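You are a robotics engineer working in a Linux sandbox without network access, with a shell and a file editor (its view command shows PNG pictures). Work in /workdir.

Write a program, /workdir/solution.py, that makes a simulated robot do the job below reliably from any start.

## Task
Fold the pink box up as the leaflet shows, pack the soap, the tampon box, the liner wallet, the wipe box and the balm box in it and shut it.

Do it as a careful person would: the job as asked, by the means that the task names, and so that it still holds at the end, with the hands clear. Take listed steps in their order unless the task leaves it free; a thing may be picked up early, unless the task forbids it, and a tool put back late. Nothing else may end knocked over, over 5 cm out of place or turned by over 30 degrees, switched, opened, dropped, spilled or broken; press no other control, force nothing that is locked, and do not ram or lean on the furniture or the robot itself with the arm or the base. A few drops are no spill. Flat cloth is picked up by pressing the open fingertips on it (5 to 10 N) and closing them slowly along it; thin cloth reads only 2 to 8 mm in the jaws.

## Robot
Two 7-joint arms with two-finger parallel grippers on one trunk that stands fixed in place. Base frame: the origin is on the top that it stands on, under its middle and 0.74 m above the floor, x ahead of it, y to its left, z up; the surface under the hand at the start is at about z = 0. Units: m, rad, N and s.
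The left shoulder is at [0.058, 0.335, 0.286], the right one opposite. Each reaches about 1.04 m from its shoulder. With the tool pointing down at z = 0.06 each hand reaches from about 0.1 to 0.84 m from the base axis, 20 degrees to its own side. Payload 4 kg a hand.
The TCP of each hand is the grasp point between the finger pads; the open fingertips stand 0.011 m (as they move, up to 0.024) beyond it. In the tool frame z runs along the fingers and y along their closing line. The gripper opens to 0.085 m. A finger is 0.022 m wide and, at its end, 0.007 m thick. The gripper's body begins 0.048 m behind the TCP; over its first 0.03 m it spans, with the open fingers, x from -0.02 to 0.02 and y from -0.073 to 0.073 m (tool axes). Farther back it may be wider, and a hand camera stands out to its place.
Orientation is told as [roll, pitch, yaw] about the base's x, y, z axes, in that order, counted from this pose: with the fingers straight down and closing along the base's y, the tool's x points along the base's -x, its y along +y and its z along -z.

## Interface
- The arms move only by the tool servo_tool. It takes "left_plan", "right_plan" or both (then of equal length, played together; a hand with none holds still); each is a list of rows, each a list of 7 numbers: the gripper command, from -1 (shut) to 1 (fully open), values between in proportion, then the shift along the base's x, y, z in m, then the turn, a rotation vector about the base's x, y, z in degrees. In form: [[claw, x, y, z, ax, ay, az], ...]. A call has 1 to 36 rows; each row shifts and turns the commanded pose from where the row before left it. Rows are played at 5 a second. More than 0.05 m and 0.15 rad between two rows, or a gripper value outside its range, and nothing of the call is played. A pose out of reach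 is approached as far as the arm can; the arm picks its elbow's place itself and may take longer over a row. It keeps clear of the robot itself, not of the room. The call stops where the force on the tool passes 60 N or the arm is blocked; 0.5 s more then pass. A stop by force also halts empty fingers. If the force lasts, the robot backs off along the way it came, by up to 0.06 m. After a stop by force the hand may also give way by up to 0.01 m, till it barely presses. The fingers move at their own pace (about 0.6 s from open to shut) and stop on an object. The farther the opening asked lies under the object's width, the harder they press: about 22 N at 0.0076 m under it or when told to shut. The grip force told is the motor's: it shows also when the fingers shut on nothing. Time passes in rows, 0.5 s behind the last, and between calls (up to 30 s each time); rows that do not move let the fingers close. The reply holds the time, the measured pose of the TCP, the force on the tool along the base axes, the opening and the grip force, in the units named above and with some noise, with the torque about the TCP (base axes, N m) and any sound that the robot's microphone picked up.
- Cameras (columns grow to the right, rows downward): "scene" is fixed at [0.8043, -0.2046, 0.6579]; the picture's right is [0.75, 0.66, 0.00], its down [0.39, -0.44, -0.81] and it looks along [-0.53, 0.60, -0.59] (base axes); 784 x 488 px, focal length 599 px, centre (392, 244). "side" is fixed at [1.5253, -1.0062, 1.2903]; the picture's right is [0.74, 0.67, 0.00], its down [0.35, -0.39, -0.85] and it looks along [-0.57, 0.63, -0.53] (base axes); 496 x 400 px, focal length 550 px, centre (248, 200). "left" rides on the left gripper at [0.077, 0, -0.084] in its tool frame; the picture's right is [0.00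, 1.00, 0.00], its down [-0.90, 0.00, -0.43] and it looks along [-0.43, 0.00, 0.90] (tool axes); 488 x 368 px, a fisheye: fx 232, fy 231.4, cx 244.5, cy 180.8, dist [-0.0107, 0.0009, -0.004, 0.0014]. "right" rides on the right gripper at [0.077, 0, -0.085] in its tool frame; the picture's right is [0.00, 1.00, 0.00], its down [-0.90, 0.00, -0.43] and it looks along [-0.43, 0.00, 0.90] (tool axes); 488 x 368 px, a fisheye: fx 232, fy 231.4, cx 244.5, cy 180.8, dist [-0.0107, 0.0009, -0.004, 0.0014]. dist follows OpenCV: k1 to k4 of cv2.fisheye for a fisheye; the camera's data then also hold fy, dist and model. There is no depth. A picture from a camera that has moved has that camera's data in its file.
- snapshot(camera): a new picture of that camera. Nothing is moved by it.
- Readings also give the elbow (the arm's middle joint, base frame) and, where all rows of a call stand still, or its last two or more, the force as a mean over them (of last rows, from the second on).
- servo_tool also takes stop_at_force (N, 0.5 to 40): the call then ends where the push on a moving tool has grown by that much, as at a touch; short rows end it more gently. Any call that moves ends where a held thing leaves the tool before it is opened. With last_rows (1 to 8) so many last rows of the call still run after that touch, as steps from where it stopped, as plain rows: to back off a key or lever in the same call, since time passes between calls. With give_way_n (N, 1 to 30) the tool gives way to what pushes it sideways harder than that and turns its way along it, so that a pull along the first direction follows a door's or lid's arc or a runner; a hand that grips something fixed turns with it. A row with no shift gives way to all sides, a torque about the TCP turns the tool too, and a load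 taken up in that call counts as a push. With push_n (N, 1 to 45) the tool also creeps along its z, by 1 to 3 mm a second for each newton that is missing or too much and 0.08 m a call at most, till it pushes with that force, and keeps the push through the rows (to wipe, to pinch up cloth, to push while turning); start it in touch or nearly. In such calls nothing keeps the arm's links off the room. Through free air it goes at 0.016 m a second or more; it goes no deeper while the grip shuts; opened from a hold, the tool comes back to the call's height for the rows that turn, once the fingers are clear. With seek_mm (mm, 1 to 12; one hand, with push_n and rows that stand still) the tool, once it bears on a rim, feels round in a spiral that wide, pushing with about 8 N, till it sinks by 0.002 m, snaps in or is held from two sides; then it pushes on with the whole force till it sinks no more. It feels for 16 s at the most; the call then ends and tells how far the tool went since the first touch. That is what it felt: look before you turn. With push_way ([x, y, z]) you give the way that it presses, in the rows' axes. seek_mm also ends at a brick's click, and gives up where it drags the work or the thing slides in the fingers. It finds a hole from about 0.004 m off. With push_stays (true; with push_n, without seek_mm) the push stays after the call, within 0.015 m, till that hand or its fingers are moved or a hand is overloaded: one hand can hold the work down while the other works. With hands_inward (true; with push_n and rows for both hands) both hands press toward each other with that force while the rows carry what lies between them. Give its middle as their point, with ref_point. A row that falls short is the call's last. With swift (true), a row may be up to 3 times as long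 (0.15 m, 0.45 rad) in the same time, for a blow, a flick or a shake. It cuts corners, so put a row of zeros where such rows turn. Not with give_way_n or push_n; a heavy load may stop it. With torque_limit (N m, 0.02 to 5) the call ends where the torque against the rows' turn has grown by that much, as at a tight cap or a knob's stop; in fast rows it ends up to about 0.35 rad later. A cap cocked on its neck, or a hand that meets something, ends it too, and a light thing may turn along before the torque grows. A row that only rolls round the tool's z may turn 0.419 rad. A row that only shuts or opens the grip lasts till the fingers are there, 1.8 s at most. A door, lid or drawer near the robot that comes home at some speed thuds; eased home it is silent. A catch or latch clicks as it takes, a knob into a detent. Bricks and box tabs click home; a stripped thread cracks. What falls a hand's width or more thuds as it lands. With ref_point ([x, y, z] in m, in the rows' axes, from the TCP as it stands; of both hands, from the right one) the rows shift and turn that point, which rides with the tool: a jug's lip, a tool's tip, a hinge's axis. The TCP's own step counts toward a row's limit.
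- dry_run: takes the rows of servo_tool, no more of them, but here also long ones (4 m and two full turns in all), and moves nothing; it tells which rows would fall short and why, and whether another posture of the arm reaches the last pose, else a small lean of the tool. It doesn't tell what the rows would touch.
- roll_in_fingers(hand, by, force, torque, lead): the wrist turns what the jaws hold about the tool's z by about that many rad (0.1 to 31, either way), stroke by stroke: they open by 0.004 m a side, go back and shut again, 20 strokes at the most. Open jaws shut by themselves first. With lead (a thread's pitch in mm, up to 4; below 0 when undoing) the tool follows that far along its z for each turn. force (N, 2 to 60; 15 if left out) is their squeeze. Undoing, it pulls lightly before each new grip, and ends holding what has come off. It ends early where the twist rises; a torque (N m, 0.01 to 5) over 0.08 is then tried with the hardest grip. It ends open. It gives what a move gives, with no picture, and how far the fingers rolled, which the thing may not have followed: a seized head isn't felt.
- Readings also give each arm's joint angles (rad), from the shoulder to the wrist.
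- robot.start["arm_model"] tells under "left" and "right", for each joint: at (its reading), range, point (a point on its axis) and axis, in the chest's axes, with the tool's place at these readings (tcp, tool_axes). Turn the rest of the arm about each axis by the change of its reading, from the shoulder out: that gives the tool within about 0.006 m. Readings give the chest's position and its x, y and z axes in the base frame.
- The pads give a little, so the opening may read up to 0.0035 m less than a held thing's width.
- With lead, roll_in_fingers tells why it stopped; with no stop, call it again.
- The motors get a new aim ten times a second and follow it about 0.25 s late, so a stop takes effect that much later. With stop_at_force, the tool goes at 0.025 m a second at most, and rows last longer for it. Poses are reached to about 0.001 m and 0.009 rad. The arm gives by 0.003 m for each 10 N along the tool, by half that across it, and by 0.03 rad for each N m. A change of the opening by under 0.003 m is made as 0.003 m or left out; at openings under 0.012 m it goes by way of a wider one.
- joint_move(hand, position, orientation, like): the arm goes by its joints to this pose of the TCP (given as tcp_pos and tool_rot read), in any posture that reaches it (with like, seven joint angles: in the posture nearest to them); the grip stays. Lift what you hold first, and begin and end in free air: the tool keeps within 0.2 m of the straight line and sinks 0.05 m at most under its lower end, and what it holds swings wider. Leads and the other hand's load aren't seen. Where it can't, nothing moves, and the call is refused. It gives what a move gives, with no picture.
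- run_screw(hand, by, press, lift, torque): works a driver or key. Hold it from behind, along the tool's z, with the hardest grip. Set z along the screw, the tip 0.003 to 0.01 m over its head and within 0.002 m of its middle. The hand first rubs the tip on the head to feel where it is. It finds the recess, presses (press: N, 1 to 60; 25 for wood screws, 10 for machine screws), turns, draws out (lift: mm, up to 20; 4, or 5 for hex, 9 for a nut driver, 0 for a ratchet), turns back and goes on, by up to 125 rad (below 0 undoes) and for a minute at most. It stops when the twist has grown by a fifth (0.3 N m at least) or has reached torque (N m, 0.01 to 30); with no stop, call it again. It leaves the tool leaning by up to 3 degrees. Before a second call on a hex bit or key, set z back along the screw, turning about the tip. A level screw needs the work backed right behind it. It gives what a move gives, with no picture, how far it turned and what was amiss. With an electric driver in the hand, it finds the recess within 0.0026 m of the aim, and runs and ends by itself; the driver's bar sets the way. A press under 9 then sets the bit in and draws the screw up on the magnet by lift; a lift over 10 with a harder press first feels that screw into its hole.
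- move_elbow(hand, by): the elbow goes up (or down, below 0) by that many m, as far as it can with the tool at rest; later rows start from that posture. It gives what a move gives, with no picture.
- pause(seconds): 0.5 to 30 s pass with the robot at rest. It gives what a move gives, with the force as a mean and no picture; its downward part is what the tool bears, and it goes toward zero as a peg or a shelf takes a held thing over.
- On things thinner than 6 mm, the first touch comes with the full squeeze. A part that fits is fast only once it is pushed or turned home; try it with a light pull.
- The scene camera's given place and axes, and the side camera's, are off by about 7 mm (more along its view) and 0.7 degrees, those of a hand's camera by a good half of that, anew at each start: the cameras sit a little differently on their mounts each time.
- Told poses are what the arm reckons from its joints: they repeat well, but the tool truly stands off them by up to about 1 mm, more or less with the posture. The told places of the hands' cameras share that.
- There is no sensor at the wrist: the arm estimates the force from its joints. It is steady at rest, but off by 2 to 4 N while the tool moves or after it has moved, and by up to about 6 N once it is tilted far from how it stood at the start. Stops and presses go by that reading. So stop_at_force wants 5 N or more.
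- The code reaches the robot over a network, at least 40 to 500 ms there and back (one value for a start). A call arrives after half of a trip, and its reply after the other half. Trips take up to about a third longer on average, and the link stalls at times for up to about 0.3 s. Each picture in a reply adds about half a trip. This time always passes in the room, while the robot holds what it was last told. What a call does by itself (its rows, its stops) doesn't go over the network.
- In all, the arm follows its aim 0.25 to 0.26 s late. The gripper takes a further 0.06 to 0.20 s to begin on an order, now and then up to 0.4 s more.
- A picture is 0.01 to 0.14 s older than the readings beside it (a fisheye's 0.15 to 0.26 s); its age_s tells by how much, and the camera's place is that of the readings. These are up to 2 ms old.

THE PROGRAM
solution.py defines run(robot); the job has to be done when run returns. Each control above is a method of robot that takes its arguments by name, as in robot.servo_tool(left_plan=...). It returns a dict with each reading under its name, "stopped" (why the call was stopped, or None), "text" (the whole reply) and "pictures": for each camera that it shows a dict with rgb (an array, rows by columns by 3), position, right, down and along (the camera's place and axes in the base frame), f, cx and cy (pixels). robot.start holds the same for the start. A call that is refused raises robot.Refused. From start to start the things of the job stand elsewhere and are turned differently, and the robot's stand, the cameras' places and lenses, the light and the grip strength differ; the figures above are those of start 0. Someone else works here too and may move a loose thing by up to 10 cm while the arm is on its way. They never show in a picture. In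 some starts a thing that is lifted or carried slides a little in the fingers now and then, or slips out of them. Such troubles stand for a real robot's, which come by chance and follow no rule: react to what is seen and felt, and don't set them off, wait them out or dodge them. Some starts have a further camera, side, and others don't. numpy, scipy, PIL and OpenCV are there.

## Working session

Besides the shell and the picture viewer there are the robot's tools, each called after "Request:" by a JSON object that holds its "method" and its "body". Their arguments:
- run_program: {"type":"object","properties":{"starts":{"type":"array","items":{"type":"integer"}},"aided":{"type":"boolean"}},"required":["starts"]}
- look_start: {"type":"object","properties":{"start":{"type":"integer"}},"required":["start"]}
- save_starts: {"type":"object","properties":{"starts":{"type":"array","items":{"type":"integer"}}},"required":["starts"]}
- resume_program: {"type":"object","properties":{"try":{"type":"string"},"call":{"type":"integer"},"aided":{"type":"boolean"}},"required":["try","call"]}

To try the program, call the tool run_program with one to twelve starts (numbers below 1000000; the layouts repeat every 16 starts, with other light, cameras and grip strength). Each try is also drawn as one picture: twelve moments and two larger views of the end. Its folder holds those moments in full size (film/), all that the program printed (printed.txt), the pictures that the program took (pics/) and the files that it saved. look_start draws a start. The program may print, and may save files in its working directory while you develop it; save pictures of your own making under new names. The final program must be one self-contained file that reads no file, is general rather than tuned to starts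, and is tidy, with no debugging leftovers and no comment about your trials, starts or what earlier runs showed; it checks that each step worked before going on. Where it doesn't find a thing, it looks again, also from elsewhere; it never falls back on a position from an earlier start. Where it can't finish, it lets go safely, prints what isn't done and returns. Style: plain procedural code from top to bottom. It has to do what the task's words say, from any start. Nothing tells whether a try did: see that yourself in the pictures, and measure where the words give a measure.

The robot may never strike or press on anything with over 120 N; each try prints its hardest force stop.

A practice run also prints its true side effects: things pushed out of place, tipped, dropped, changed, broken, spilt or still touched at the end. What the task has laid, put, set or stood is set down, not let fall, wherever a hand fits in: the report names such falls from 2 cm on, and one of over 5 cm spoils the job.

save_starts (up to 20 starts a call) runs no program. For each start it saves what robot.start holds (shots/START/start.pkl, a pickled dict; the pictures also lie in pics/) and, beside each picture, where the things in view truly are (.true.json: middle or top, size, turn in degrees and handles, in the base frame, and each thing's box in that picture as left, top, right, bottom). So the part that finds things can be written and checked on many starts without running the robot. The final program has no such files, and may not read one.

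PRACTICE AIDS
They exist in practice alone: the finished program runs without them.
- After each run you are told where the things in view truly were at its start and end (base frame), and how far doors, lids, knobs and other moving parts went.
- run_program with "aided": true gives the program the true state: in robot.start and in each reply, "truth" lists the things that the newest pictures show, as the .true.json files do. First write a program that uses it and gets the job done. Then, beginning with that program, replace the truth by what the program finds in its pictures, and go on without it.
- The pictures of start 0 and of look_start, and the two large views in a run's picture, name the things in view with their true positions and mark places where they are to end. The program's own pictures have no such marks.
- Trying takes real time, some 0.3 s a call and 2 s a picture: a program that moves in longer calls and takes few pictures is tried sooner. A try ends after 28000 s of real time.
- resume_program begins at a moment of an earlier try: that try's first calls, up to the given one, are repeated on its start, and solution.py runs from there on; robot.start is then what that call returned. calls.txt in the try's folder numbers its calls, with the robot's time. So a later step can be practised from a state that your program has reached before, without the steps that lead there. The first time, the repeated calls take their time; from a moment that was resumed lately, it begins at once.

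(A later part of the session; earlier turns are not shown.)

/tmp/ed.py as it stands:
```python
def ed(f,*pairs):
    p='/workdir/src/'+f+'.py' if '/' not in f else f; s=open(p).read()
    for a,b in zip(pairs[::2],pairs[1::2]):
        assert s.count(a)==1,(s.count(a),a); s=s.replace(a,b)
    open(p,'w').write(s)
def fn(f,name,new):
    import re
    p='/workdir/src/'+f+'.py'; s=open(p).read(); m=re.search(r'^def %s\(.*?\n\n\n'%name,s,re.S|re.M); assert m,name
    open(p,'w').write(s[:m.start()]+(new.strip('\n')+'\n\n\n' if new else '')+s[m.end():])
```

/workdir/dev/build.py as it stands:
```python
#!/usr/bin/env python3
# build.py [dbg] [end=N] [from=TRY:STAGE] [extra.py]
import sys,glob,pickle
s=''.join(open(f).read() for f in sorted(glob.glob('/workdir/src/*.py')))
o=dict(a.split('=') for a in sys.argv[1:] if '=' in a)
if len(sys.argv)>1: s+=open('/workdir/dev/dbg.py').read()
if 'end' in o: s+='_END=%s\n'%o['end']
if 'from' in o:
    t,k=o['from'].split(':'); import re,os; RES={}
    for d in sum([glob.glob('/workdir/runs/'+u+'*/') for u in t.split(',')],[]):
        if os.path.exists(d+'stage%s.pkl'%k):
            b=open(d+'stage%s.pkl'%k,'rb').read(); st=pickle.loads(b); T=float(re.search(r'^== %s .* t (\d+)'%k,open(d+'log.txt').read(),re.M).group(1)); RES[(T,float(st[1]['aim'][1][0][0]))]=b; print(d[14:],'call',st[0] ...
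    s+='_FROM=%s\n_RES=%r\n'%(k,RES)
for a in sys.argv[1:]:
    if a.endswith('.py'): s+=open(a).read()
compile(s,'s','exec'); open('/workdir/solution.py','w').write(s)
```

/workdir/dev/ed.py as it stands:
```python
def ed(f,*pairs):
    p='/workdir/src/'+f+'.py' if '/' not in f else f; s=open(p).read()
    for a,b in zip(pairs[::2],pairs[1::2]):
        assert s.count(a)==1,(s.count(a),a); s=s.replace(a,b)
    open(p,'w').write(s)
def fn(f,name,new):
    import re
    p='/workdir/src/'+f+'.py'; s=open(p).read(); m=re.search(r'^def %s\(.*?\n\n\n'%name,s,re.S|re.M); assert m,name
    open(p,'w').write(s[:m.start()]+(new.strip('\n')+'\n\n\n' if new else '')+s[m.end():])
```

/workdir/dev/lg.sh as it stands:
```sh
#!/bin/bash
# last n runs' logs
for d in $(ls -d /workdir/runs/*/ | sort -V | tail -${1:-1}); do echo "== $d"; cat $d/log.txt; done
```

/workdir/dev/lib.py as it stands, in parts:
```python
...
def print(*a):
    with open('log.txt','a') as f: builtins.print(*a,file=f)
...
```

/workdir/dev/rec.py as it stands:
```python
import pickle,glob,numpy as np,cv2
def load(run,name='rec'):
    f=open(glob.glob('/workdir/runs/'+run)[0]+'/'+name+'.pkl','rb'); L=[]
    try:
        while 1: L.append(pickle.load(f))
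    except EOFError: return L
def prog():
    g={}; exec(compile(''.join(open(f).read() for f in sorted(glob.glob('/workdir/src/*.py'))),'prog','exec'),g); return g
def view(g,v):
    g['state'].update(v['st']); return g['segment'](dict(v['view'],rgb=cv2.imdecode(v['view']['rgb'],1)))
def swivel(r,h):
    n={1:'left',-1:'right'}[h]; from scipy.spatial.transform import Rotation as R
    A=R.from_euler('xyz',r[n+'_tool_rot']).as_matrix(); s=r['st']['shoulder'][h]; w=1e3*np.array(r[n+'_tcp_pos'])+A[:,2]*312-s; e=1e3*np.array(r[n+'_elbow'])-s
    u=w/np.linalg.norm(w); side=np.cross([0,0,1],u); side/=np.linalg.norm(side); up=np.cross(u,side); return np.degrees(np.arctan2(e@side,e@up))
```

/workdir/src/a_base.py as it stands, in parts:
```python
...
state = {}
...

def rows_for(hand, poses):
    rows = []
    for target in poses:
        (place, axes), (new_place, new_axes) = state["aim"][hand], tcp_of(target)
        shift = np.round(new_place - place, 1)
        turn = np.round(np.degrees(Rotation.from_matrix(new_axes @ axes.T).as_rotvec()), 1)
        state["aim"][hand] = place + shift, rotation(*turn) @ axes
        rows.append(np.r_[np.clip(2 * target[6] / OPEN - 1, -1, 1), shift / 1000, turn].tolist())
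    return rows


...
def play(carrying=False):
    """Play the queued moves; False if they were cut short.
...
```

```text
truly, at the start (base frame, m): pink box middle [0.314, 0.237, 0.002], turned 97.0 degrees; soap middle [0.37, -0.002, 0.011], turned -47.0 degrees; pink box inside top [0.312, 0.236, 0.003], turned 97.0 degrees; tampon box middle [0.284, -0.034, 0.013], turned -12.0 degrees; liner wallet middle [0.253, -0.181, 0.009], turned 90.0 degrees; wipe box middle [0.265, 0.495, 0.01], turned -45.0 degrees; balm box middle [0.285, 0.576, 0.011], turned 4.0 degrees; pink box left side middle [0.331, 0.104, 0.002], turned to 0.0 degrees (shut 90.0, open 0.0); pink box left front ear middle [0.43, 0.117, 0.002], turned to -0.0 degrees (shut 90.0, open 0.0); pink box right front ear middle [0.395, 0.382, 0.002], turned to -0.0 degrees (shut 90.0, open 0.0); pink box left back ear middle [0.236, 0.092, 0.002], turned to 0.0 degrees (shut 90.0, open 0.0); pink box right side middle [0.297, 0.37, 0.002], turned to 0.0 degrees (shut 90.0, open 0.0); pink box front wall middle [0.41, 0.249, 0.002], turned to -0.0 degrees (shut 90.0, open 0.0); pink box wall top middle [0.436, 0.252, 0.002], turned to -0.0 degrees (shut 90.0, open 0.0); pink box inner wall middle [0.461, 0.256, 0.002], turned to -0.0 degrees (shut 90.0, open 0.0); pink box left lid wing middle [0.141, 0.089, 0.002], turned to 0.0 degrees (shut 90.0, open 0.0)
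truly, at the end (base frame, m): pink box middle [0.372, 0.002, 0.002], turned 90.0 degrees; soap middle [0.397, -0.009, 0.014], turned -89.0 degrees; pink box inside top [0.371, 0.002, 0.003], turned 90.0 degrees; tampon box middle [0.387, -0.068, 0.016], turned -1.0 degrees; liner wallet middle [0.341, 0.048, 0.012], turned 89.0 degrees; wipe box middle [0.337, -0.025, 0.013], turned -90.0 degrees; balm box middle [0.398, 0.064, 0.014], turned 90.0 degrees; pink box right side middle [0.372, 0.114, 0.024], turned to 89.3 degrees (shut 90.0, open 0.0); pink box left side middle [0.372, -0.109, 0.024], turned to 89.3 degrees (shut 90.0, open 0.0); pink box right lid wing middle [0.37, 0.108, 0.027], turned to 94.1 degrees (shut 90.0, open 0.0); pink box left lid wing middle [0.37, -0.103, 0.027], turned to 94.1 degrees (shut 90.0, open 0.0); pink box left back ear middle [0.301, -0.084, 0.024], turned to 89.8 degrees (shut 90.0, open 0.0); pink box right back ear middle [0.301, 0.089, 0.024], turned to 89.8 degrees (shut 90.0, open 0.0); pink box right front ear middle [0.443, 0.085, 0.024], turned to 89.6 degrees (shut 90.0, open 0.0); pink box left front ear middle [0.443, -0.081, 0.024], turned to 89.6 degrees (shut 90.0, open 0.0); pink box lid middle [0.367, 0.002, 0.044], turned to 91.9 degrees (shut 90.0, open 0.0)
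truly, parts that move: pink box left side turns from 90 (shut) to 0 (open) degrees: 0 at the start, 0 to 144.4 on the way, 89.3 at the end; pink box left front ear turns from 90 (shut) to 0 (open) degrees: -0 at the start, -19 to 125.6 on the way, 89.6 at the end; pink box right front ear turns from 90 (shut) to 0 (open) degrees: -0 at the start, -17.3 to 117.2 on the way, 89.6 at the end; pink box left back ear turns from 90 (shut) to 0 (open) degrees: 0 at the start, -19.4 to 89.8 on the way, 89.8 at the end; pink box right side turns from 90 (shut) to 0 (open) degrees: 0 at the start, 0 to 143.7 on the way, 89.3 at the end; pink box front wall turns from 90 (shut) to 0 (open) degrees: -0 at the start, -0 to 90.4 on the way, 89.3 at the end; pink box wall top turns from 90 (shut) to 0 (open) degrees: -0 at the start, -0 to 97.6 on the way, 87.7 at the end; pink box inner wall turns from 90 (shut) to 0 (open) degrees: -0 at the start, -0 to 110 on the way, 91.4 at the end
The box is folded, packed and shut.

start 108: the program ran to its end; ended at 441 s after 163 calls; force stops 0; side effects: none; picture: runs/037_start108/film.png
truly, at the start (base frame, m): pink box middle [0.316, 0.271, 0.002], turned 96.0 degrees; soap middle [0.404, -0.011, 0.011], turned -25.0 degrees; pink box inside top [0.314, 0.271, 0.003], turned 96.0 degrees; tampon box middle [0.284, -0.009, 0.013], turned -76.0 degrees; liner wallet middle [0.263, -0.187, 0.009], turned -40.0 degrees; wipe box middle [0.194, 0.551, 0.01], turned 27.0 degrees; balm box middle [0.312, 0.659, 0.011], turned -89.0 degrees; pink box left side middle [0.33, 0.138, 0.002], turned to 0.0 degrees (shut 90.0, open 0.0); pink box left front ear middle [0.428, 0.148, 0.002], turned to -0.0 degrees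 (shut 90.0, open 0.0); pink box left back ear middle [0.234, 0.128, 0.002], turned to 0.0 degrees (shut 90.0, open 0.0); pink box right front ear middle [0.4, 0.415, 0.002], turned to -0.0 degrees (shut 90.0, open 0.0); pink box right side middle [0.302, 0.404, 0.002], turned to 0.0 degrees (shut 90.0, open 0.0); pink box left lid wing middle [0.139, 0.128, 0.002], turned to 0.0 degrees (shut 90.0, open 0.0); pink box front wall middle [0.412, 0.281, 0.002], turned to -0.0 degrees (shut 90.0, open 0.0); pink box wall top middle [0.438, 0.284, 0.002], turned to -0.0 degrees (shut 90.0, open 0.0); pink box inner wall middle [0.463, 0.287, 0.002], turned to -0.0 degrees (shut 90.0, open 0.0)
truly, at the end (base frame, m): pink box middle [0.372, 0.004, 0.002], turned 90.0 degrees; soap middle [0.398, -0.007, 0.014], turned -91.0 degrees; pink box inside top [0.37, 0.004, 0.003], turned 90.0 degrees; tampon box middle [0.387, -0.068, 0.016], turned 179.0 degrees; liner wallet middle [0.341, 0.049, 0.012], turned -91.0 degrees; wipe box middle [0.336, -0.023, 0.013], turned 90.0 degrees; balm box middle [0.397, 0.067, 0.014], turned -90.0 degrees; pink box right side middle [0.372, 0.116, 0.024], turned to 89.4 degrees (shut 90.0, open 0.0); pink box right lid wing middle [0.369, 0.11, 0.027], turned to 94.2 degrees (shut 90.0, open 0.0); pink box left side middle [0.372, -0.108, 0.024], turned to 89.4 degrees (shut 90.0, open 0.0); pink box left lid wing middle [0.369, -0.102, 0.027], turned to 94.2 degrees (shut 90.0, open 0.0); pink box right back ear middle [0.301, 0.09, 0.024], turned to 89.6 degrees (shut 90.0, open 0.0); pink box left back ear middle [0.301, -0.082, 0.024], turned to 89.6 degrees (shut 90.0, open 0.0); pink box right front ear middle [0.443, 0.087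, 0.024], turned to 89.6 degrees (shut 90.0, open 0.0); pink box left front ear middle [0.443, -0.079, 0.024], turned to 89.6 degrees (shut 90.0, open 0.0); pink box lid middle [0.367, 0.004, 0.044], turned to 92.5 degrees (shut 90.0, open 0.0)
truly, parts that move: pink box left side turns from 90 (shut) to 0 (open) degrees: 0 at the start, 0 to 142.4 on the way, 89.4 at the end; pink box left front ear turns from 90 (shut) to 0 (open) degrees: -0 at the start, -13.4 to 122.3 on the way, 89.6 at the end; pink box left back ear turns from 90 (shut) to 0 (open) degrees: 0 at the start, -13.7 to 89.6 on the way, 89.6 at the end; pink box right front ear turns from 90 (shut) to 0 (open) degrees: -0 at the start, -17.2 to 113.5 on the way, 89.6 at the end; pink box right side turns from 90 (shut) to 0 (open) degrees: 0 at the start, 0 to 143.6 on the way, 89.4 at the end; pink box left lid wing turns from 90 (shut) to 0 (open) degrees: 0 at the start, 0 to 172 on the way, 94.2 at the end; pink box front wall turns from 90 (shut) to 0 (open) degrees: -0 at the start, -0.1 to 90.5 on the way, 89.3 at the end; pink box wall top turns from 90 (shut) to 0 (open) degrees: -0 at the start, -0 to 97.7 on the way, 88.2 at the end
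The box is folded, packed and shut.

start 110: the program ran to its end; ended at 409 s after 158 calls; force stops 0; side effects: none; picture: runs/037_start110/film.png
truly, at the start (base frame, m): pink box middle [0.294, 0.231, 0.002], turned -88.0 degrees; soap middle [0.322, 0.003, 0.011], turned 6.0 degrees; pink box inside top [0.296, 0.231, 0.003], turned -88.0 degrees; tampon box middle [0.239, -0.088, 0.013], turned 135.0 degrees; liner wallet middle [0.399, -0.097, 0.009], turned -55.0 degrees; wipe box middle [0.218, 0.465, 0.01], turned -112.0 degrees; balm box middle [0.38, 0.6, 0.011], turned 104.0 degrees; pink box left lid wing middle [0.481, 0.361, 0.002], turned to 0.0 degrees (shut 90.0, open 0.0); pink box right back ear middle [0.395, 0.1, 0.002], turned to 0.0 degrees (shut 90.0, open 0.0); pink box right side middle [0.299, 0.097, 0.002], turned to 0.0 degrees (shut 90.0, open 0.0); pink box left back ear middle [0.386, 0.368, 0.002], turned to 0.0 degrees (shut 90.0, open 0.0); pink box right lid wing middle [0.489, 0.113, 0.002], turned to 0.0 degrees (shut 90.0, open 0.0); pink box right front ear middle [0.2, 0.093, 0.002], turned to -0.0 degrees (shut 90.0, open 0.0); pink box back wall middle [0.391, 0.234, 0.002], turned to -0.0 degrees (shut 90.0, open 0.0); pink box lid middle [0.482, 0.237, 0.002], turned to -0.0 degrees (shut 90.0, open 0.0); pink box left side middle [0.29, 0.365, 0.002], turned to 0.0 degrees (shut 90.0, open 0.0)
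truly, at the end (base frame, m): pink box middle [0.371, 0.0, 0.002], turned 90.0 degrees; soap middle [0.399, -0.008, 0.014], turned -88.0 degrees; pink box inside top [0.37, 0.0, 0.003], turned 90.0 degrees; tampon box middle [0.39, -0.072, 0.016], turned 0.0 degrees; liner wallet middle [0.342, 0.047, 0.012], turned -90.0 degrees; wipe box middle [0.339, -0.03, 0.013], turned -90.0 degrees; balm box middle [0.396, 0.064, 0.014], turned 90.0 degrees; pink box right side middle [0.371, 0.112, 0.024], turned to 89.3 degrees (shut 90.0, open 0.0); pink box left side middle [0.371, -0.111, 0.024], turned to 89.3 degrees (shut 90.0, open 0.0); pink box right lid wing middle [0.368, 0.106, 0.027], turned to 93.5 degrees (shut 90.0, open 0.0); pink box left lid wing middle [0.368, -0.105, 0.027], turned to 93.7 degrees (shut 90.0, open 0.0); pink box right back ear middle [0.301, 0.087, 0.024], turned to 89.5 degrees (shut 90.0, open 0.0); pink box left back ear middle [0.3, -0.086, 0.024], turned to 89.5 degrees (shut 90.0, open 0.0); pink box right front ear middle [0.442, 0.084, 0.024], turned to 89.6 degrees (shut 90.0, open 0.0); pink box left front ear middle [0.442, -0.083, 0.024], turned to 89.6 degrees (shut 90.0, open 0.0); pink box lid middle [0.366, 0.0, 0.044], turned to 92.4 degrees (shut 90.0, open 0.0)
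truly, parts that move: pink box left lid wing turns from 90 (shut) to 0 (open) degrees: 0 at the start, 0 to 172 on the way, 93.7 at the end; pink box right back ear turns from 90 (shut) to 0 (open) degrees: 0 at the start, -20.8 to 89.5 on the way, 89.5 at the end; pink box right side turns from 90 (shut) to 0 (open) degrees: 0 at the start, 0 to 144.9 on the way, 89.3 at the end; pink box left back ear turns from 90 (shut) to 0 (open) degrees: 0 at the start, -16.7 to 89.5 on the way, 89.5 at the end; pink box right lid wing turns from 90 (shut) to 0 (open) degrees: 0 at the start, 0 to 172 on the way, 93.5 at the end; pink box right front ear turns from 90 (shut) to 0 (open) degrees: -0 at the start, -20.4 to 122.6 on the way, 89.6 at the end; pink box back wall turns from 90 (shut) to 0 (open) degrees: -0 at the start, -0.4 to 89.8 on the way, 89.8 at the end; pink box lid turns from 90 (shut) to 0 (open) degrees: -0 at the start, -0 to 92.4 on the way, 92.4 at the end
The box is folded, packed and shut.

start 111: the program ran to its end; ended at 8 s after 8 calls; force stops 0; side effects: none; picture: runs/037_start111/film.png
truly, at the start (base frame, m): pink box middle [0.293, 0.225, 0.002], turned 95.0 degrees; soap middle [0.403, -0.108, 0.011], turned -95.0 degrees; pink box inside top [0.291, 0.225, 0.003], turned 95.0 degrees; tampon box middle [0.32, -0.004, 0.013], turned 1.0 degrees; liner wallet middle [0.163, -0.01, 0.009], turned 66.0 degrees; wipe box middle [0.343, 0.512, 0.01], turned 56.0 degrees; balm box middle [0.211, 0.488, 0.011], turned 133.0 degrees; pink box left front ear middle [0.403, 0.099, 0.002], turned to -0.0 degrees (shut 90.0, open 0.0); pink box left side middle [0.304, 0.091, 0.002], turned to 0.0 degrees (shut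 90.0, open 0.0); pink box left back ear middle [0.208, 0.083, 0.002], turned to 0.0 degrees (shut 90.0, open 0.0); pink box front wall middle [0.389, 0.233, 0.002], turned to -0.0 degrees (shut 90.0, open 0.0); pink box wall top middle [0.415, 0.235, 0.002], turned to -0.0 degrees (shut 90.0, open 0.0); pink box inner wall middle [0.44, 0.237, 0.002], turned to 0.0 degrees (shut 90.0, open 0.0); pink box back wall middle [0.196, 0.217, 0.002], turned to -0.0 degrees (shut 90.0, open 0.0); pink box left lid wing middle [0.113, 0.085, 0.002], turned to 0.0 degrees (shut 90.0, open 0.0); pink box right front ear middle [0.381, 0.367, 0.002], turned to -0.0 degrees (shut 90.0, open 0.0)
truly, at the end (base frame, m): pink box middle [0.293, 0.225, 0.002], turned 95.0 degrees; soap middle [0.403, -0.108, 0.011], turned -95.0 degrees; pink box inside top [0.291, 0.225, 0.003], turned 95.0 degrees; tampon box middle [0.32, -0.004, 0.013], turned 1.0 degrees; liner wallet middle [0.163, -0.01, 0.009], turned 66.0 degrees; wipe box middle [0.343, 0.512, 0.01], turned 56.0 degrees; balm box middle [0.211, 0.488, 0.011], turned 133.0 degrees; pink box left side middle [0.304, 0.091, 0.002], turned to 0.0 degrees (shut 90.0, open 0.0); pink box left back ear middle [0.208, 0.083, 0.002], turned to 0.0 degrees (shut 90.0, open 0.0); pink box back wall middle [0.196, 0.217, 0.002], turned to -0.0 degrees (shut 90.0, open 0.0); pink box left front ear middle [0.403, 0.099, 0.002], turned to -0.0 degrees (shut 90.0, open 0.0); pink box front wall middle [0.389, 0.233, 0.002], turned to -0.0 degrees (shut 90.0, open 0.0); pink box wall top middle [0.415, 0.235, 0.002], turned to -0.0 degrees (shut 90.0, open 0.0); pink box inner wall middle [0.44, 0.237, 0.002], turned to 0.0 degrees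 (shut 90.0, open 0.0); pink box left lid wing middle [0.113, 0.085, 0.002], turned to 0.0 degrees (shut 90.0, open 0.0); pink box lid middle [0.105, 0.209, 0.002], turned to 0.0 degrees (shut 90.0, open 0.0)
truly, parts that move: pink box left front ear turns from 90 (shut) to 0 (open) degrees: -0 at the start, -0 to -0 on the way, -0 at the end; pink box left side turns from 90 (shut) to 0 (open) degrees: 0 at the start, 0 to 0 on the way, 0 at the end; pink box left back ear turns from 90 (shut) to 0 (open) degrees: 0 at the start, 0 to 0 on the way, 0 at the end; pink box front wall turns from 90 (shut) to 0 (open) degrees: -0 at the start, -0 to -0 on the way, -0 at the end; pink box wall top turns from 90 (shut) to 0 (open) degrees: -0 at the start, -0 to -0 on the way, -0 at the end; pink box inner wall turns from 90 (shut) to 0 (open) degrees: 0 at the start, 0 to 0 on the way, 0 at the end; pink box back wall turns from 90 (shut) to 0 (open) degrees: -0 at the start, -0 to -0 on the way, -0 at the end; pink box left lid wing turns from 90 (shut) to 0 (open) degrees: 0 at the start, 0 to 0 on the way, 0 at the end
Stopped: row 1 steps farther than a row can; nothing moved.
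Not done: finding the box and the things, clearing the work area, folding the sides, folding the ears, folding the front wall, folding the back wall and the flap, folding the wings, packing the things, shutting the lid.

start 103: the program ran to its end; ended at 395 s after 155 calls; force stops 0; side effects: none; picture: runs/037_start103/film.png
truly, at the start (base frame, m): pink box middle [0.326, 0.326, 0.002], turned 91.0 degrees; soap middle [0.412, 0.06, 0.011], turned -134.0 degrees; pink box inside top [0.325, 0.326, 0.003], turned 91.0 degrees; tampon box middle [0.2, 0.099, 0.013], turned 107.0 degrees; liner wallet middle [0.372, -0.039, 0.009], turned -17.0 degrees; wipe box middle [0.407, 0.584, 0.01], turned -63.0 degrees; balm box middle [0.173, 0.588, 0.011], turned 68.0 degrees; pink box right front ear middle [0.424, 0.461, 0.002], turned to -0.0 degrees (shut 90.0, open 0.0); pink box right side middle [0.325, 0.46, 0.002], turned to 0.0 degrees (shut 90.0, open 0.0); pink box left side middle [0.328, 0.192, 0.002], turned to 0.0 degrees (shut 90.0, open 0.0); pink box left front ear middle [0.427, 0.193, 0.002], turned to -0.0 degrees (shut 90.0, open 0.0); pink box left back ear middle [0.232, 0.191, 0.002], turned to 0.0 degrees (shut 90.0, open 0.0); pink box right back ear middle [0.229, 0.459, 0.002], turned to 0.0 degrees (shut 90.0, open 0.0); pink box wall top middle [0.449, 0.327, 0.002], turned to -0.0 degrees (shut 90.0, open 0.0); pink box front wall middle [0.423, 0.327, 0.002], turned to -0.0 degrees (shut 90.0, open 0.0); pink box inner wall middle [0.474, 0.327, 0.002], turned to 0.0 degrees (shut 90.0, open 0.0)
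truly, at the end (base frame, m): pink box middle [0.372, -0.003, 0.002], turned 90.0 degrees; soap middle [0.4, -0.014, 0.014], turned 94.0 degrees; pink box inside top [0.371, -0.003, 0.003], turned 90.0 degrees; tampon box middle [0.391, -0.074, 0.016], turned -1.0 degrees; liner wallet middle [0.343, 0.043, 0.012], turned -90.0 degrees; wipe box middle [0.341, -0.032, 0.013], turned -90.0 degrees; balm box middle [0.396, 0.06, 0.014], turned 90.0 degrees; pink box left side middle [0.372, -0.114, 0.024], turned to 89.3 degrees (shut 90.0, open 0.0); pink box left lid wing middle [0.369, -0.109, 0.027], turned to 93.6 degrees (shut 90.0, open 0.0); pink box right side middle [0.372, 0.109, 0.024], turned to 89.3 degrees (shut 90.0, open 0.0); pink box right lid wing middle [0.369, 0.103, 0.027], turned to 93.4 degrees (shut 90.0, open 0.0); pink box left back ear middle [0.301, -0.089, 0.024], turned to 89.6 degrees (shut 90.0, open 0.0); pink box right back ear middle [0.301, 0.084, 0.024], turned to 89.6 degrees (shut 90.0, open 0.0); pink box left front ear middle [0.443, -0.086, 0.024], turned to 89.6 degrees (shut 90.0, open 0.0); pink box right front ear middle [0.443, 0.081, 0.024], turned to 89.6 degrees (shut 90.0, open 0.0); pink box lid middle [0.367, -0.003, 0.044], turned to 92.0 degrees (shut 90.0, open 0.0)
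truly, parts that move: pink box right front ear turns from 90 (shut) to 0 (open) degrees: -0 at the start, -13.8 to 128.2 on the way, 89.6 at the end; pink box right side turns from 90 (shut) to 0 (open) degrees: 0 at the start, 0 to 142.6 on the way, 89.3 at the end; pink box left side turns from 90 (shut) to 0 (open) degrees: 0 at the start, 0 to 144.7 on the way, 89.3 at the end; pink box left front ear turns from 90 (shut) to 0 (open) degrees: -0 at the start, -20 to 121.9 on the way, 89.6 at the end; pink box left back ear turns from 90 (shut) to 0 (open) degrees: 0 at the start, -20.4 to 89.6 on the way, 89.6 at the end; pink box right back ear turns from 90 (shut) to 0 (open) degrees: 0 at the start, -14.1 to 89.6 on the way, 89.6 at the end; pink box wall top turns from 90 (shut) to 0 (open) degrees: -0 at the start, -0 to 97.4 on the way, 89 at the end; pink box front wall turns from 90 (shut) to 0 (open) degrees: -0 at the start, -0 to 90 on the way, 89.3 at the end
The box is folded, packed and shut.

start 105: the program ran to its end; ended at 405 s after 157 calls; force stops 0; side effects: none; picture: runs/037_start105/film.png
truly, at the start (base frame, m): pink box middle [0.316, 0.311, 0.002], turned 90.0 degrees; soap middle [0.42, 0.067, 0.011], turned -83.0 degrees; pink box inside top [0.315, 0.311, 0.003], turned 90.0 degrees; tampon box middle [0.315, -0.046, 0.013], turned -27.0 degrees; liner wallet middle [0.254, -0.179, 0.009], turned -20.0 degrees; wipe box middle [0.26, 0.591, 0.01], turned -78.0 degrees; balm box middle [0.429, 0.555, 0.011], turned 118.0 degrees; pink box right front ear middle [0.416, 0.444, 0.002], turned to -0.0 degrees (shut 90.0, open 0.0); pink box left front ear middle [0.415, 0.176, 0.002], turned to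 -0.0 degrees (shut 90.0, open 0.0); pink box left side middle [0.315, 0.177, 0.002], turned to 0.0 degrees (shut 90.0, open 0.0); pink box right side middle [0.317, 0.445, 0.002], turned to 0.0 degrees (shut 90.0, open 0.0); pink box left back ear middle [0.219, 0.177, 0.002], turned to 0.0 degrees (shut 90.0, open 0.0); pink box right back ear middle [0.221, 0.445, 0.002], turned to 0.0 degrees (shut 90.0, open 0.0); pink box front wall middle [0.413, 0.31, 0.002], turned to -0.0 degrees (shut 90.0, open 0.0); pink box inner wall middle [0.464, 0.31, 0.002], turned to 0.0 degrees (shut 90.0, open 0.0); pink box wall top middle [0.439, 0.31, 0.002], turned to -0.0 degrees (shut 90.0, open 0.0)
truly, at the end (base frame, m): pink box middle [0.371, 0.0, 0.002], turned 90.0 degrees; pink box inside top [0.37, 0.0, 0.003], turned 90.0 degrees; liner wallet middle [0.342, 0.046, 0.012], turned -90.0 degrees; wipe box middle [0.34, -0.027, 0.013], turned -90.0 degrees; balm box middle [0.397, 0.066, 0.014], turned 90.0 degrees; pink box right side middle [0.371, 0.112, 0.024], turned to 89.3 degrees (shut 90.0, open 0.0); pink box right lid wing middle [0.368, 0.106, 0.027], turned to 93.5 degrees (shut 90.0, open 0.0); pink box left side middle [0.371, -0.111, 0.024], turned to 89.3 degrees (shut 90.0, open 0.0); pink box left lid wing middle [0.369, -0.106, 0.027], turned to 93.7 degrees (shut 90.0, open 0.0); pink box left back ear middle [0.301, -0.086, 0.024], turned to 89.5 degrees (shut 90.0, open 0.0); pink box right back ear middle [0.3, 0.087, 0.024], turned to 89.5 degrees (shut 90.0, open 0.0); pink box right front ear middle [0.442, 0.084, 0.024], turned to 89.6 degrees (shut 90.0, open 0.0); pink box left front ear middle [0.442, -0.083, 0.024], turned to 89.6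 degrees (shut 90.0, open 0.0); pink box lid middle [0.366, 0.0, 0.044], turned to 92.4 degrees (shut 90.0, open 0.0); pink box wall top middle [0.442, 0.0, 0.047], turned to 88.3 degrees (shut 90.0, open 0.0); pink box back wall middle [0.297, 0.0, 0.024], turned to 89.8 degrees (shut 90.0, open 0.0)
truly, parts that move: pink box right front ear turns from 90 (shut) to 0 (open) degrees: -0 at the start, -17.2 to 118.5 on the way, 89.6 at the end; pink box left front ear turns from 90 (shut) to 0 (open) degrees: -0 at the start, -19.7 to 121 on the way, 89.6 at the end; pink box left side turns from 90 (shut) to 0 (open) degrees: 0 at the start, 0 to 144.6 on the way, 89.3 at the end; pink box right side turns from 90 (shut) to 0 (open) degrees: 0 at the start, 0 to 143.7 on the way, 89.3 at the end; pink box left back ear turns from 90 (shut) to 0 (open) degrees: 0 at the start, -20.1 to 89.5 on the way, 89.5 at the end; pink box right back ear turns from 90 (shut) to 0 (open) degrees: 0 at the start, -17.6 to 89.5 on the way, 89.5 at the end; pink box front wall turns from 90 (shut) to 0 (open) degrees: -0 at the start, -0 to 89.9 on the way, 89.3 at the end; pink box inner wall turns from 90 (shut) to 0 (open) degrees: 0 at the start, 0 to 108.5 on the way, 90.8 at the end
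The box is folded, packed and shut.
```

```bash
cd /workdir; cat runs/037_start111/log.txt | tail -12 | cut -c1-160; for d in runs/037*; do echo "== $d $(grep -c swing_lid $d/log.txt) swings; $(grep -h 'STOP\|REACH\|elbow\|False' $d/log.txt | cut -c1-70 | tr '\n' ';')"; done; python3 - <<'E'
import sys; sys.path.insert(0,'dev')
from rec import *
np.set_printoptions(precision=2,suppress=True,linewidth=200)
for r in load('037_start111'): print(r['n'],r['who'],*[(np.array(r[h+'_tcp_pos'])*1e3,np.degrees(r[h+'_tool_rot'])) for h in('left','right')])
E
```

```text
    reply = note(state["robot"].servo_tool(**plans))
                 ~~~~~~~~~~~~~~~~~~~~~~~~~^^^^^^^^^
  File "solution.py", line 1590, in servo_tool
    _D['n']+=1; r=s._take(s.r.servo_tool(**k)); state['reply']=r; t=''
                          ~~~~~~~~~~~~~~^^^^^
           ~~~~~~~~~~~~^^
Refused: row 1 steps farther than a row can; nothing moved

== runs/037_start10 1 swings;   elbow r +34;  elbow l +26;
== runs/037_start100 1 swings;   elbow r +23;  elbow l +55;
== runs/037_start101 1 swings;   elbow r +24;  STOP stopped in row 17 (right hand): the held thing left the tool; t;  STOP stopped in row 9 (left hand): the force on the tool passed its ;  elbow l +25;
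== runs/037_start102 1 swings;   elbow r +24;  elbow r +35;  elbow l +35;
== runs/037_start103 1 swings;   elbow r +25;
== runs/037_start105 1 swings;   elbow r +24;  elbow l +24;
== runs/037_start107 1 swings;   elbow r +25;
== runs/037_start108 1 swings;   elbow r +24;  STOP stopped in row 6 (right hand): the held thing left the tool; th;
== runs/037_start110 1 swings;   elbow r +26;
== runs/037_start111 0 swings; 
== runs/037_start3 1 swings;   elbow r +24;
== runs/037_start97 1 swings;   elbow r +24;  STOP stopped in row 2 (right hand): the held thing left the tool; th;
0 run (array([413.9, 628.5, 288. ]), array([0.11, 0.  , 0.  ])) (array([374.4,  35.5, 265.6]), array([0., 0., 0.]))
1 survey (array([339.5, 520.4, 261.1]), array([  0.  ,   0.11, -90.41])) (array([329.6, 130.5, 260.8]), array([ -0.11,  -0.11, -90.18]))Traceback (most recent call last):
  File "<stdin>", line 4, in <module>
KeyError: 'left_tcp_pos'
```

```bash
cd /workdir; python3 - <<'E'
import sys; sys.path.insert(0,'dev')
from ed import *
ed('a_base','''def rows_for(hand, poses):
    rows = []
''','''def capped(vector, length):
    return np.round(vector * length / max(length, np.linalg.norm(vector)), 1)


def rows_for(hand, poses):
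    """The rows through these poses; what one row leaves undone is made up by the next."""
    rows = []
''','np.round(new_place - place, 1)','capped(new_place - place, 49.8)','np.round(np.degrees(Rotation.from_matrix(new_axes @ axes.T).as_rotvec()), 1)','capped(np.degrees(Rotation.from_matrix(new_axes @ axes.T).as_rotvec()), 8.5)')
E
for s in 101 108 97; do echo "--- $s"; grep -h -B3 -A6 "STOP" runs/037_start$s/log.txt | cut -c1-150; done
```

```text
--- 101
[20|47] pick_up R(-226 -239 12|-1 1 1|w72)
[21|49] pick_up R(-225 -240 14|0 3 0|w55)
[22|50] pick_up R(-225 -240 47|-1 1 0|w55)
  STOP stopped in row 17 (right hand): the held thing left the tool; the commanded pose is now the measured one
[23|54] carry L(88 20 190|0 0 -1|w85) R(-399 -312 46|0 2 1|w46)
  carry tamp: (415 -178 137) h26 m0.89 err(-2 3 1) z13
  approach tamp: (415 -180 136) h26 m0.94 err(-2 1 0) z13
[28|61] pick_up R(-364 -299 18|1 1 7|w75)
[29|63] pick_up R(-366 -298 14|0 1 4|w50)
[30|64] pick_up R(-365 -298 15|1 2 6|w76)
--
  see True m0.96 (318 284 63.0)  box(-1 -1 y-0.1)
[51|108] press L(24 0 4|-2 1 21|w0) R(-174 0 8|1 1 0|w0)
[52|110] press L(24 0 4|-2 1 27|w0) R(-174 0 8|1 1 0|w0)
  STOP stopped in row 9 (left hand): the force on the tool passed its limit at 60 N (the readings are from after the 
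[53|112] fold_side L(26 0 5|0 1 2|w0) R(-164 0 10|-1 1 -1|w0) box(5 -2 y-0.4)
[54|115] look box(5 -2 y-0.4)
  see True m0.96 (321 289 62.6) LS~0 box(-1 -2 y-0.1)
[56|118] press L(24 -1 5|-2 1 23|w0) R(-174 0 9|1 2 0|w0)
[57|120] press L(24 -1 4|-3 2 28|w0) R(-174 0 8|2 2 2|w0)
[58|127] fold_side LS=66
--- 108
[20|39] pick_up R(-289 -58 8|1 -2 0|w58)
[21|40] pick_up R(-289 -59 9|1 -1 -1|w42)
[22|41] pick_up R(-289 -58 42|2 -3 -3|w42)
  STOP stopped in row 6 (right hand): the held thing left the tool; the commanded pose is now the measured one
[23|43] carry L(96 -34 190|0 -1 0|w85) R(-423 -51 41|1 1 -1|w32)
  carry soap: (404 -59 141) h22 m0.94 err(-2 2 -1) z11
  approach soap: (403 -61 141) h22 m0.95 err(-3 0 -1) z11
[28|50] pick_up R(-339 -56 8|1 -1 -1|w58)
[29|52] pick_up R(-339 -55 9|1 -1 -1|w42)
[30|53] pick_up R(-339 -55 42|0 -3 -2|w42)
--- 97
  approach tamp: (159 21 154) h26 m0.96 err(-1 1 0) z13
[20|37] pick_up R(-252 -13 12|3 -1 1|w72)
[21|39] pick_up R(-253 -14 14|2 -1 0|w55)
  STOP stopped in row 2 (right hand): the held thing left the tool; the commanded pose is now the measured one
[22|40] pick_up L(136 -74 190|1 1 1|w85) R(-252 -13 45|2 -1 0|w46)
  carry tamp: (160 22 155) h26 m0.93 err(-1 1 1) z13
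  approach tamp: (160 21 154) h26 m0.96 err(-1 0 0) z13
[27|46] pick_up R(-252 -14 12|2 -2 2|w72)
[28|47] pick_up R(-252 -14 14|3 -1 1|w55)
[29|48] pick_up R(-252 -14 47|0 0 -1|w55)
```

```bash
cd /workdir; for d in runs/037*; do echo "$d"; sed -n '/== 8/,$p' $d/log.txt | grep -h "swing_lid\|press_lid\|lid_rise\|let_go" | sed 's/ [LR][SFBW]E\?=[0-9]*//g; s/ \(WT\|IW\|FW\)=[0-9]*//g; s/^\[[0-9|]*\]//' | tr '\n' ';' | cut -c1-260; echo; done
```

```text
runs/037_start10
 lid_rise box(2 3 y0.1); swing_lid L(1 -119 62|1 0 -1|w0) LID=52; press_lid L(0 -140 67|-2 -1 -1|w0) R(-1 -30 51|1 1 4|w0) box(3 1 y0.2) BW=90 LID=93 FL=87; lid_rise box(3 1 y0.5); let_go box(2 3 y-0.1);

runs/037_start100
 lid_rise box(3 2 y-0.2); swing_lid L(0 -119 62|-1 0 0|w0) LID=52; press_lid L(0 -141 68|-2 0 0|w0) R(0 -29 50|-1 0 2|w0) BW=90 LID=92 FL=88; lid_rise;

runs/037_start101
 swing_lid L(0 -118 63|0 1 -1|w0) LID=51; press_lid L(1 -141 67|-1 0 -1|w0) R(-1 -30 50|1 3 1|w0) BW=90 LID=92 FL=88; lid_rise;

runs/037_start102
 lid_rise box(-1 4 y-0.2); swing_lid L(0 -119 63|0 1 1|w0) LID=52; press_lid L(0 -141 68|0 1 1|w0) R(-1 -30 50|2 -1 1|w0) BW=89 LID=94 FL=86; lid_rise;

runs/037_start103
 swing_lid L(0 -119 62|-1 1 1|w0) LID=52; press_lid L(0 -140 67|-2 0 0|w0) R(0 -29 51|-1 -1 2|w0) BW=90 LID=92 FL=88; lid_rise;

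runs/037_start105
 swing_lid L(1 -119 62|0 0 0|w0) LID=52; press_lid L(1 -141 67|-1 0 -1|w0) R(0 -30 51|1 -2 1|w0) BW=90 LID=92 FL=88; lid_rise; let_go box(0 3 y-0.2);

runs/037_start107
 swing_lid L(0 -118 62|-1 0 1|w0) LID=51; press_lid L(0 -140 67|-1 1 0|w0) R(0 -30 51|0 0 4|w0) BW=90 LID=92 FL=88; lid_rise;

runs/037_start108
 lid_rise box(3 2 y0.3); swing_lid L(0 -119 63|0 0 0|w0) LID=52; press_lid L(0 -140 68|-1 -1 1|w0) R(0 -30 49|0 -1 3|w0) BW=90 LID=92 FL=88; lid_rise;

runs/037_start110
 swing_lid L(1 -119 63|1 -1 0|w0) LID=52; press_lid L(0 -141 67|1 -1 -2|w0) R(-1 -29 51|-1 0 3|w0) BW=90 LID=92 FL=88; lid_rise; let_go box(-1 3 y-0.1);

runs/037_start111

runs/037_start3
 lid_rise box(2 4 y0.3); swing_lid L(0 -119 63|-1 0 -1|w0) LID=52; press_lid L(0 -141 68|-1 1 0|w0) R(-1 -29 51|1 -3 2|w0) BW=89 LID=92 FL=88; lid_rise; let_go box(1 3 y0.5);

runs/037_start97
 swing_lid L(0 -119 63|-1 1 1|w0) LID=51; press_lid L(0 -140 68|1 1 -2|w0) R(-1 -29 50|2 -1 4|w0) BW=90 LID=92 FL=88; lid_rise;
```

```bash
cd /workdir; sed -n '/^\[23|/,/== 2/p' runs/037_start101/log.txt | cut -c1-130; python3 - <<'E'
import sys; sys.path.insert(0,'dev')
from rec import *
np.set_printoptions(precision=1,suppress=True,linewidth=200)
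last={}
for r in load('037_start101'):
    if r['n']>50: break
    for t in r.get('truth') or []:
        if t['name'] in('soap','tampon box','liner wallet'):
            k=(*(np.array(t['centre'])*1e3).round(),t['yaw'],t['tilt'])
            if t['name'] not in last or abs(np.array(k)-last[t['name']]).max()>2: print(r['n'],t['name'],np.array(k)); last[t['name']]=np.array(k)
E
```

```text
[23|54] carry L(88 20 190|0 0 -1|w85) R(-399 -312 46|0 2 1|w46)
  carry tamp: (415 -178 137) h26 m0.89 err(-2 3 1) z13
  approach tamp: (415 -180 136) h26 m0.94 err(-2 1 0) z13
[28|61] pick_up R(-364 -299 18|1 1 7|w75)
[29|63] pick_up R(-366 -298 14|0 1 4|w50)
[30|64] pick_up R(-365 -298 15|1 2 6|w76)
  carry tamp: (427 -150 138) h26 m0.91 err(-2 1 2) z13
  approach tamp: (427 -150 136) h26 m0.94 err(-2 1 0) z13
[35|72] pick_up R(-335 -294 13|0 2 1|w72)
[36|74] pick_up R(-335 -294 14|0 0 -2|w55)
[37|76] pick_up R(-334 -295 47|0 1 0|w55)
[38|78] carry R(-431 -325 47|1 0 -1|w55)
[39|79] put_down R(-432 -324 13|1 3 1|w55)
  approach line: (270 -18 16) h18 m0.98 err(-1 0 -0) z9
[42|87] pick_up R(-289 -95 4|0 3 0|w66)
[43|88] pick_up R(-289 -95 6|0 2 -2|w49)
[44|90] pick_up R(-289 -95 39|-1 2 0|w49)
[45|93] carry R(-475 -240 38|1 1 -1|w49)
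[46|95] put_down R(-475 -240 5|1 2 1|w49)
  clear_work_area soap: (365 -324 91) h22 m0.92 err(0 2 1) z11
  clear_work_area tamp: (409 -251 91) h26 m0.94 err(-1 1 1) z13
  clear_work_area line: (314 -251 91) h18 m0.94 err(-1 0 2) z9
== 2 fold_sides call 48 t 98 cpu 14
0 soap [ 229. -133.   11. -156.    0.]
0 tampon box [428. -27.  13. -32.   0.]
0 liner wallet [ 271.  -18.    9. -164.    0.]
15 soap [ 228. -133.   44. -156.    0.]
16 soap [ 365. -327.   44.   90.    0.]
17 soap [ 365. -326.   11.   90.    0.]
22 tampon box [428. -27.  48. -32.   0.]
23 tampon box [ 417. -181.   13. -134.    0.]
28 tampon box [ 434. -146.   13. -134.    0.]
29 tampon box [ 420. -160.   13. -134.    0.]
30 tampon box [ 429. -151.   13. -134.    0.]
36 tampon box [ 429. -152.   16. -134.    0.]
37 tampon box [ 429. -151.   48. -134.    0.]
38 tampon box [ 410. -252.   48.  180.    0.]
39 tampon box [ 410. -252.   15.  180.    0.]
43 liner wallet [ 271.  -18.   13. -164.    0.]
44 liner wallet [ 272.  -18.   46. -164.    0.]
45 liner wallet [ 315. -251.   45.   90.    0.]
46 liner wallet [ 314. -252.   12.   90.    0.]
47 liner wallet [ 315. -251.    9.   89.    0.]
```

```bash
cd /workdir; cat > /tmp/rows.py <<'E'

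_lp=lift_panel
def lift_panel(*a):
    _lp(*a); q=state['queue']; e=dict(state['pose'])
    for r in q[:16]:
        state['queue']=[r]
        if not play(): raise RuntimeError('dev stop')
    raise RuntimeError('dev end')
E
dev/build.py dbg from=037_start101:2 /tmp/rows.py
```

```text
037_start101/ call 48; 
```

Request:
{"method": "resume_program", "body": {"try": "037_start101", "call": 48, "aided": true}}

```text
start 101: the program ran to its end; ended at 131 s after 22 calls; force stops 0; side effects: none; picture: runs/038_start101/film.png
truly, at the start (base frame, m): pink box middle [0.318, 0.282, 0.002], turned 63.0 degrees; soap middle [0.229, -0.133, 0.011], turned -156.0 degrees; pink box inside top [0.317, 0.283, 0.003], turned 63.0 degrees; tampon box middle [0.428, -0.027, 0.013], turned -32.0 degrees; liner wallet middle [0.271, -0.018, 0.009], turned -164.0 degrees; wipe box middle [0.46, 0.575, 0.01], turned -140.0 degrees; balm box middle [0.365, 0.564, 0.011], turned 37.0 degrees; pink box left front ear middle [0.346, 0.117, 0.002], turned to -0.0 degrees (shut 90.0, open 0.0); pink box right side middle [0.38, 0.401, 0.002], turned to 0.0 degrees (shut 90.0, open 0.0); pink box right front ear middle [0.468, 0.356, 0.002], turned to -0.0 degrees (shut 90.0, open 0.0); pink box left side middle [0.257, 0.163, 0.002], turned to 0.0 degrees (shut 90.0, open 0.0); pink box right back ear middle [0.294, 0.445, 0.002], turned to 0.0 degrees (shut 90.0, open 0.0); pink box inner wall middle [0.45, 0.214, 0.002], turned to 0.0 degrees (shut 90.0, open 0.0); pink box wall top middle [0.428, 0.226, 0.002], turned to -0.0 degrees (shut 90.0, open 0.0); pink box front wall middle [0.405, 0.238, 0.002], turned to -0.0 degrees (shut 90.0, open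 0.0); pink box right lid wing middle [0.205, 0.48, 0.002], turned to 0.0 degrees (shut 90.0, open 0.0)
truly, at the end (base frame, m): pink box middle [0.331, 0.308, 0.002], turned 65.0 degrees; soap middle [0.365, -0.326, 0.011], turned 90.0 degrees; pink box inside top [0.33, 0.309, 0.003], turned 65.0 degrees; tampon box middle [0.41, -0.252, 0.013], turned 180.0 degrees; liner wallet middle [0.315, -0.251, 0.009], turned 89.0 degrees; wipe box middle [0.46, 0.575, 0.01], turned -140.0 degrees; balm box middle [0.365, 0.564, 0.011], turned 37.0 degrees; pink box left side middle [0.276, 0.192, 0.016], turned to 39.3 degrees (shut 90.0, open 0.0); pink box left back ear middle [0.189, 0.233, 0.016], turned to 0.1 degrees (shut 90.0, open 0.0); pink box left front ear middle [0.365, 0.149, 0.016], turned to 0.0 degrees (shut 90.0, open 0.0); pink box back wall middle [0.244, 0.35, 0.002], turned to 0.0 degrees (shut 90.0, open 0.0); pink box front wall middle [0.418, 0.267, 0.002], turned to -0.0 degrees (shut 90.0, open 0.0); pink box wall top middle [0.442, 0.256, 0.002], turned to -0.0 degrees (shut 90.0, open 0.0); pink box right side middle [0.389, 0.429, 0.002], turned to 1.3 degrees (shut 90.0, open 0.0); pink box inner wall middle [0.465, 0.245, 0.002], turned to -0.0 degrees (shut 90.0, open 0.0); pink box right back ear middle [0.302, 0.471, 0.002], turned to 0.1 degrees (shut 90.0, open 0.0)
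truly, parts that move: pink box left front ear turns from 90 (shut) to 0 (open) degrees: -0 at the start, -0 to -0 on the way, 0 at the end; pink box right side turns from 90 (shut) to 0 (open) degrees: 0 at the start, 0 to 1.3 on the way, 1.3 at the end; pink box right front ear turns from 90 (shut) to 0 (open) degrees: -0 at the start, -0 to -0 on the way, 0 at the end; pink box left side turns from 90 (shut) to 0 (open) degrees: 0 at the start, 0 to 57.1 on the way, 39.3 at the end; pink box right back ear turns from 90 (shut) to 0 (open) degrees: 0 at the start, 0 to 0.1 on the way, 0.1 at the end; pink box inner wall turns from 90 (shut) to 0 (open) degrees: 0 at the start, 0 to 0 on the way, -0 at the end; pink box wall top turns from 90 (shut) to 0 (open) degrees: -0 at the start, -0 to -0 on the way, -0 at the end; pink box front wall turns from 90 (shut) to 0 (open) degrees: -0 at the start, -0 to -0 on the way, -0 at the end
Stopped: dev end.
Not done: folding the sides, folding the ears, folding the front wall, folding the back wall and the flap, folding the wings, packing the things, shutting the lid.
```

```bash
cd /workdir; dev/lg.sh | head -30 | cut -c1-150
```

```text
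== /workdir/runs/038_start101/
== 2 fold_sides call 49 t 100 cpu 1
  see True m0.96 (318 283 63.0)  box(-1 -1 y-0.1)
[52|110] press L(24 0 4|1 2 20|w0) R(-175 0 8|1 1 1|w0)
[53|111] press L(24 0 4|-1 4 30|w0) R(-175 0 8|1 1 1|w0)
[54|112] lift_panel L(24 0 4|-1 4 30|w0) R(-174 0 0|0 3 1|w0)
[55|113] lift_panel L(24 0 4|3 4 30|w0) R(-168 0 0|-7 3 5|w0)
[56|114] lift_panel L(25 0 4|4 4 30|w0) R(-168 1 0|-23 2 11|w0)
[57|115] lift_panel L(25 0 4|5 4 30|w0) R(-167 0 0|-20 1 3|w0)
[58|116] lift_panel L(26 0 4|6 5 30|w0) R(-167 0 2|-19 1 0|w0)
[59|117] lift_panel L(26 0 4|7 5 30|w0) R(-166 0 6|-19 1 -1|w0) LS=7
[60|118] lift_panel L(26 0 4|7 5 30|w0) R(-166 0 10|-18 1 0|w0) LS=12
[61|119] lift_panel L(26 0 4|7 5 30|w0) R(-164 0 15|-19 1 2|w0) LS=19
[62|120] lift_panel L(27 0 4|8 5 30|w0) R(-160 0 23|-23 1 6|w0) LS=30
[63|121] lift_panel L(27 0 4|8 5 30|w0) R(-155 0 30|-22 1 11|w0) LS=42
[64|122] lift_panel L(27 0 4|8 5 30|w0) R(-146 0 38|-17 2 17|w0) LS=57
[65|124] lift_panel L(27 -1 4|8 5 30|w0) R(-156 0 34|1 2 1|w0) LS=26
[66|125] lift_panel L(27 -1 4|8 5 30|w0) R(-172 0 36|-1 2 1|w0)
[67|126] lift_panel L(27 -1 4|8 5 30|w0) R(-173 -1 18|0 2 1|w0)
[68|127] lift_panel L(27 -1 4|8 4 29|w0) R(-173 -1 2|-2 3 -2|w0)
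[69|128] lift_panel L(27 -1 4|8 5 30|w0) R(-162 -1 2|-3 1 -1|w0)
FAIL RuntimeError('dev end')
[70|131] let_go box(28 0 y1.7) LS=39
```

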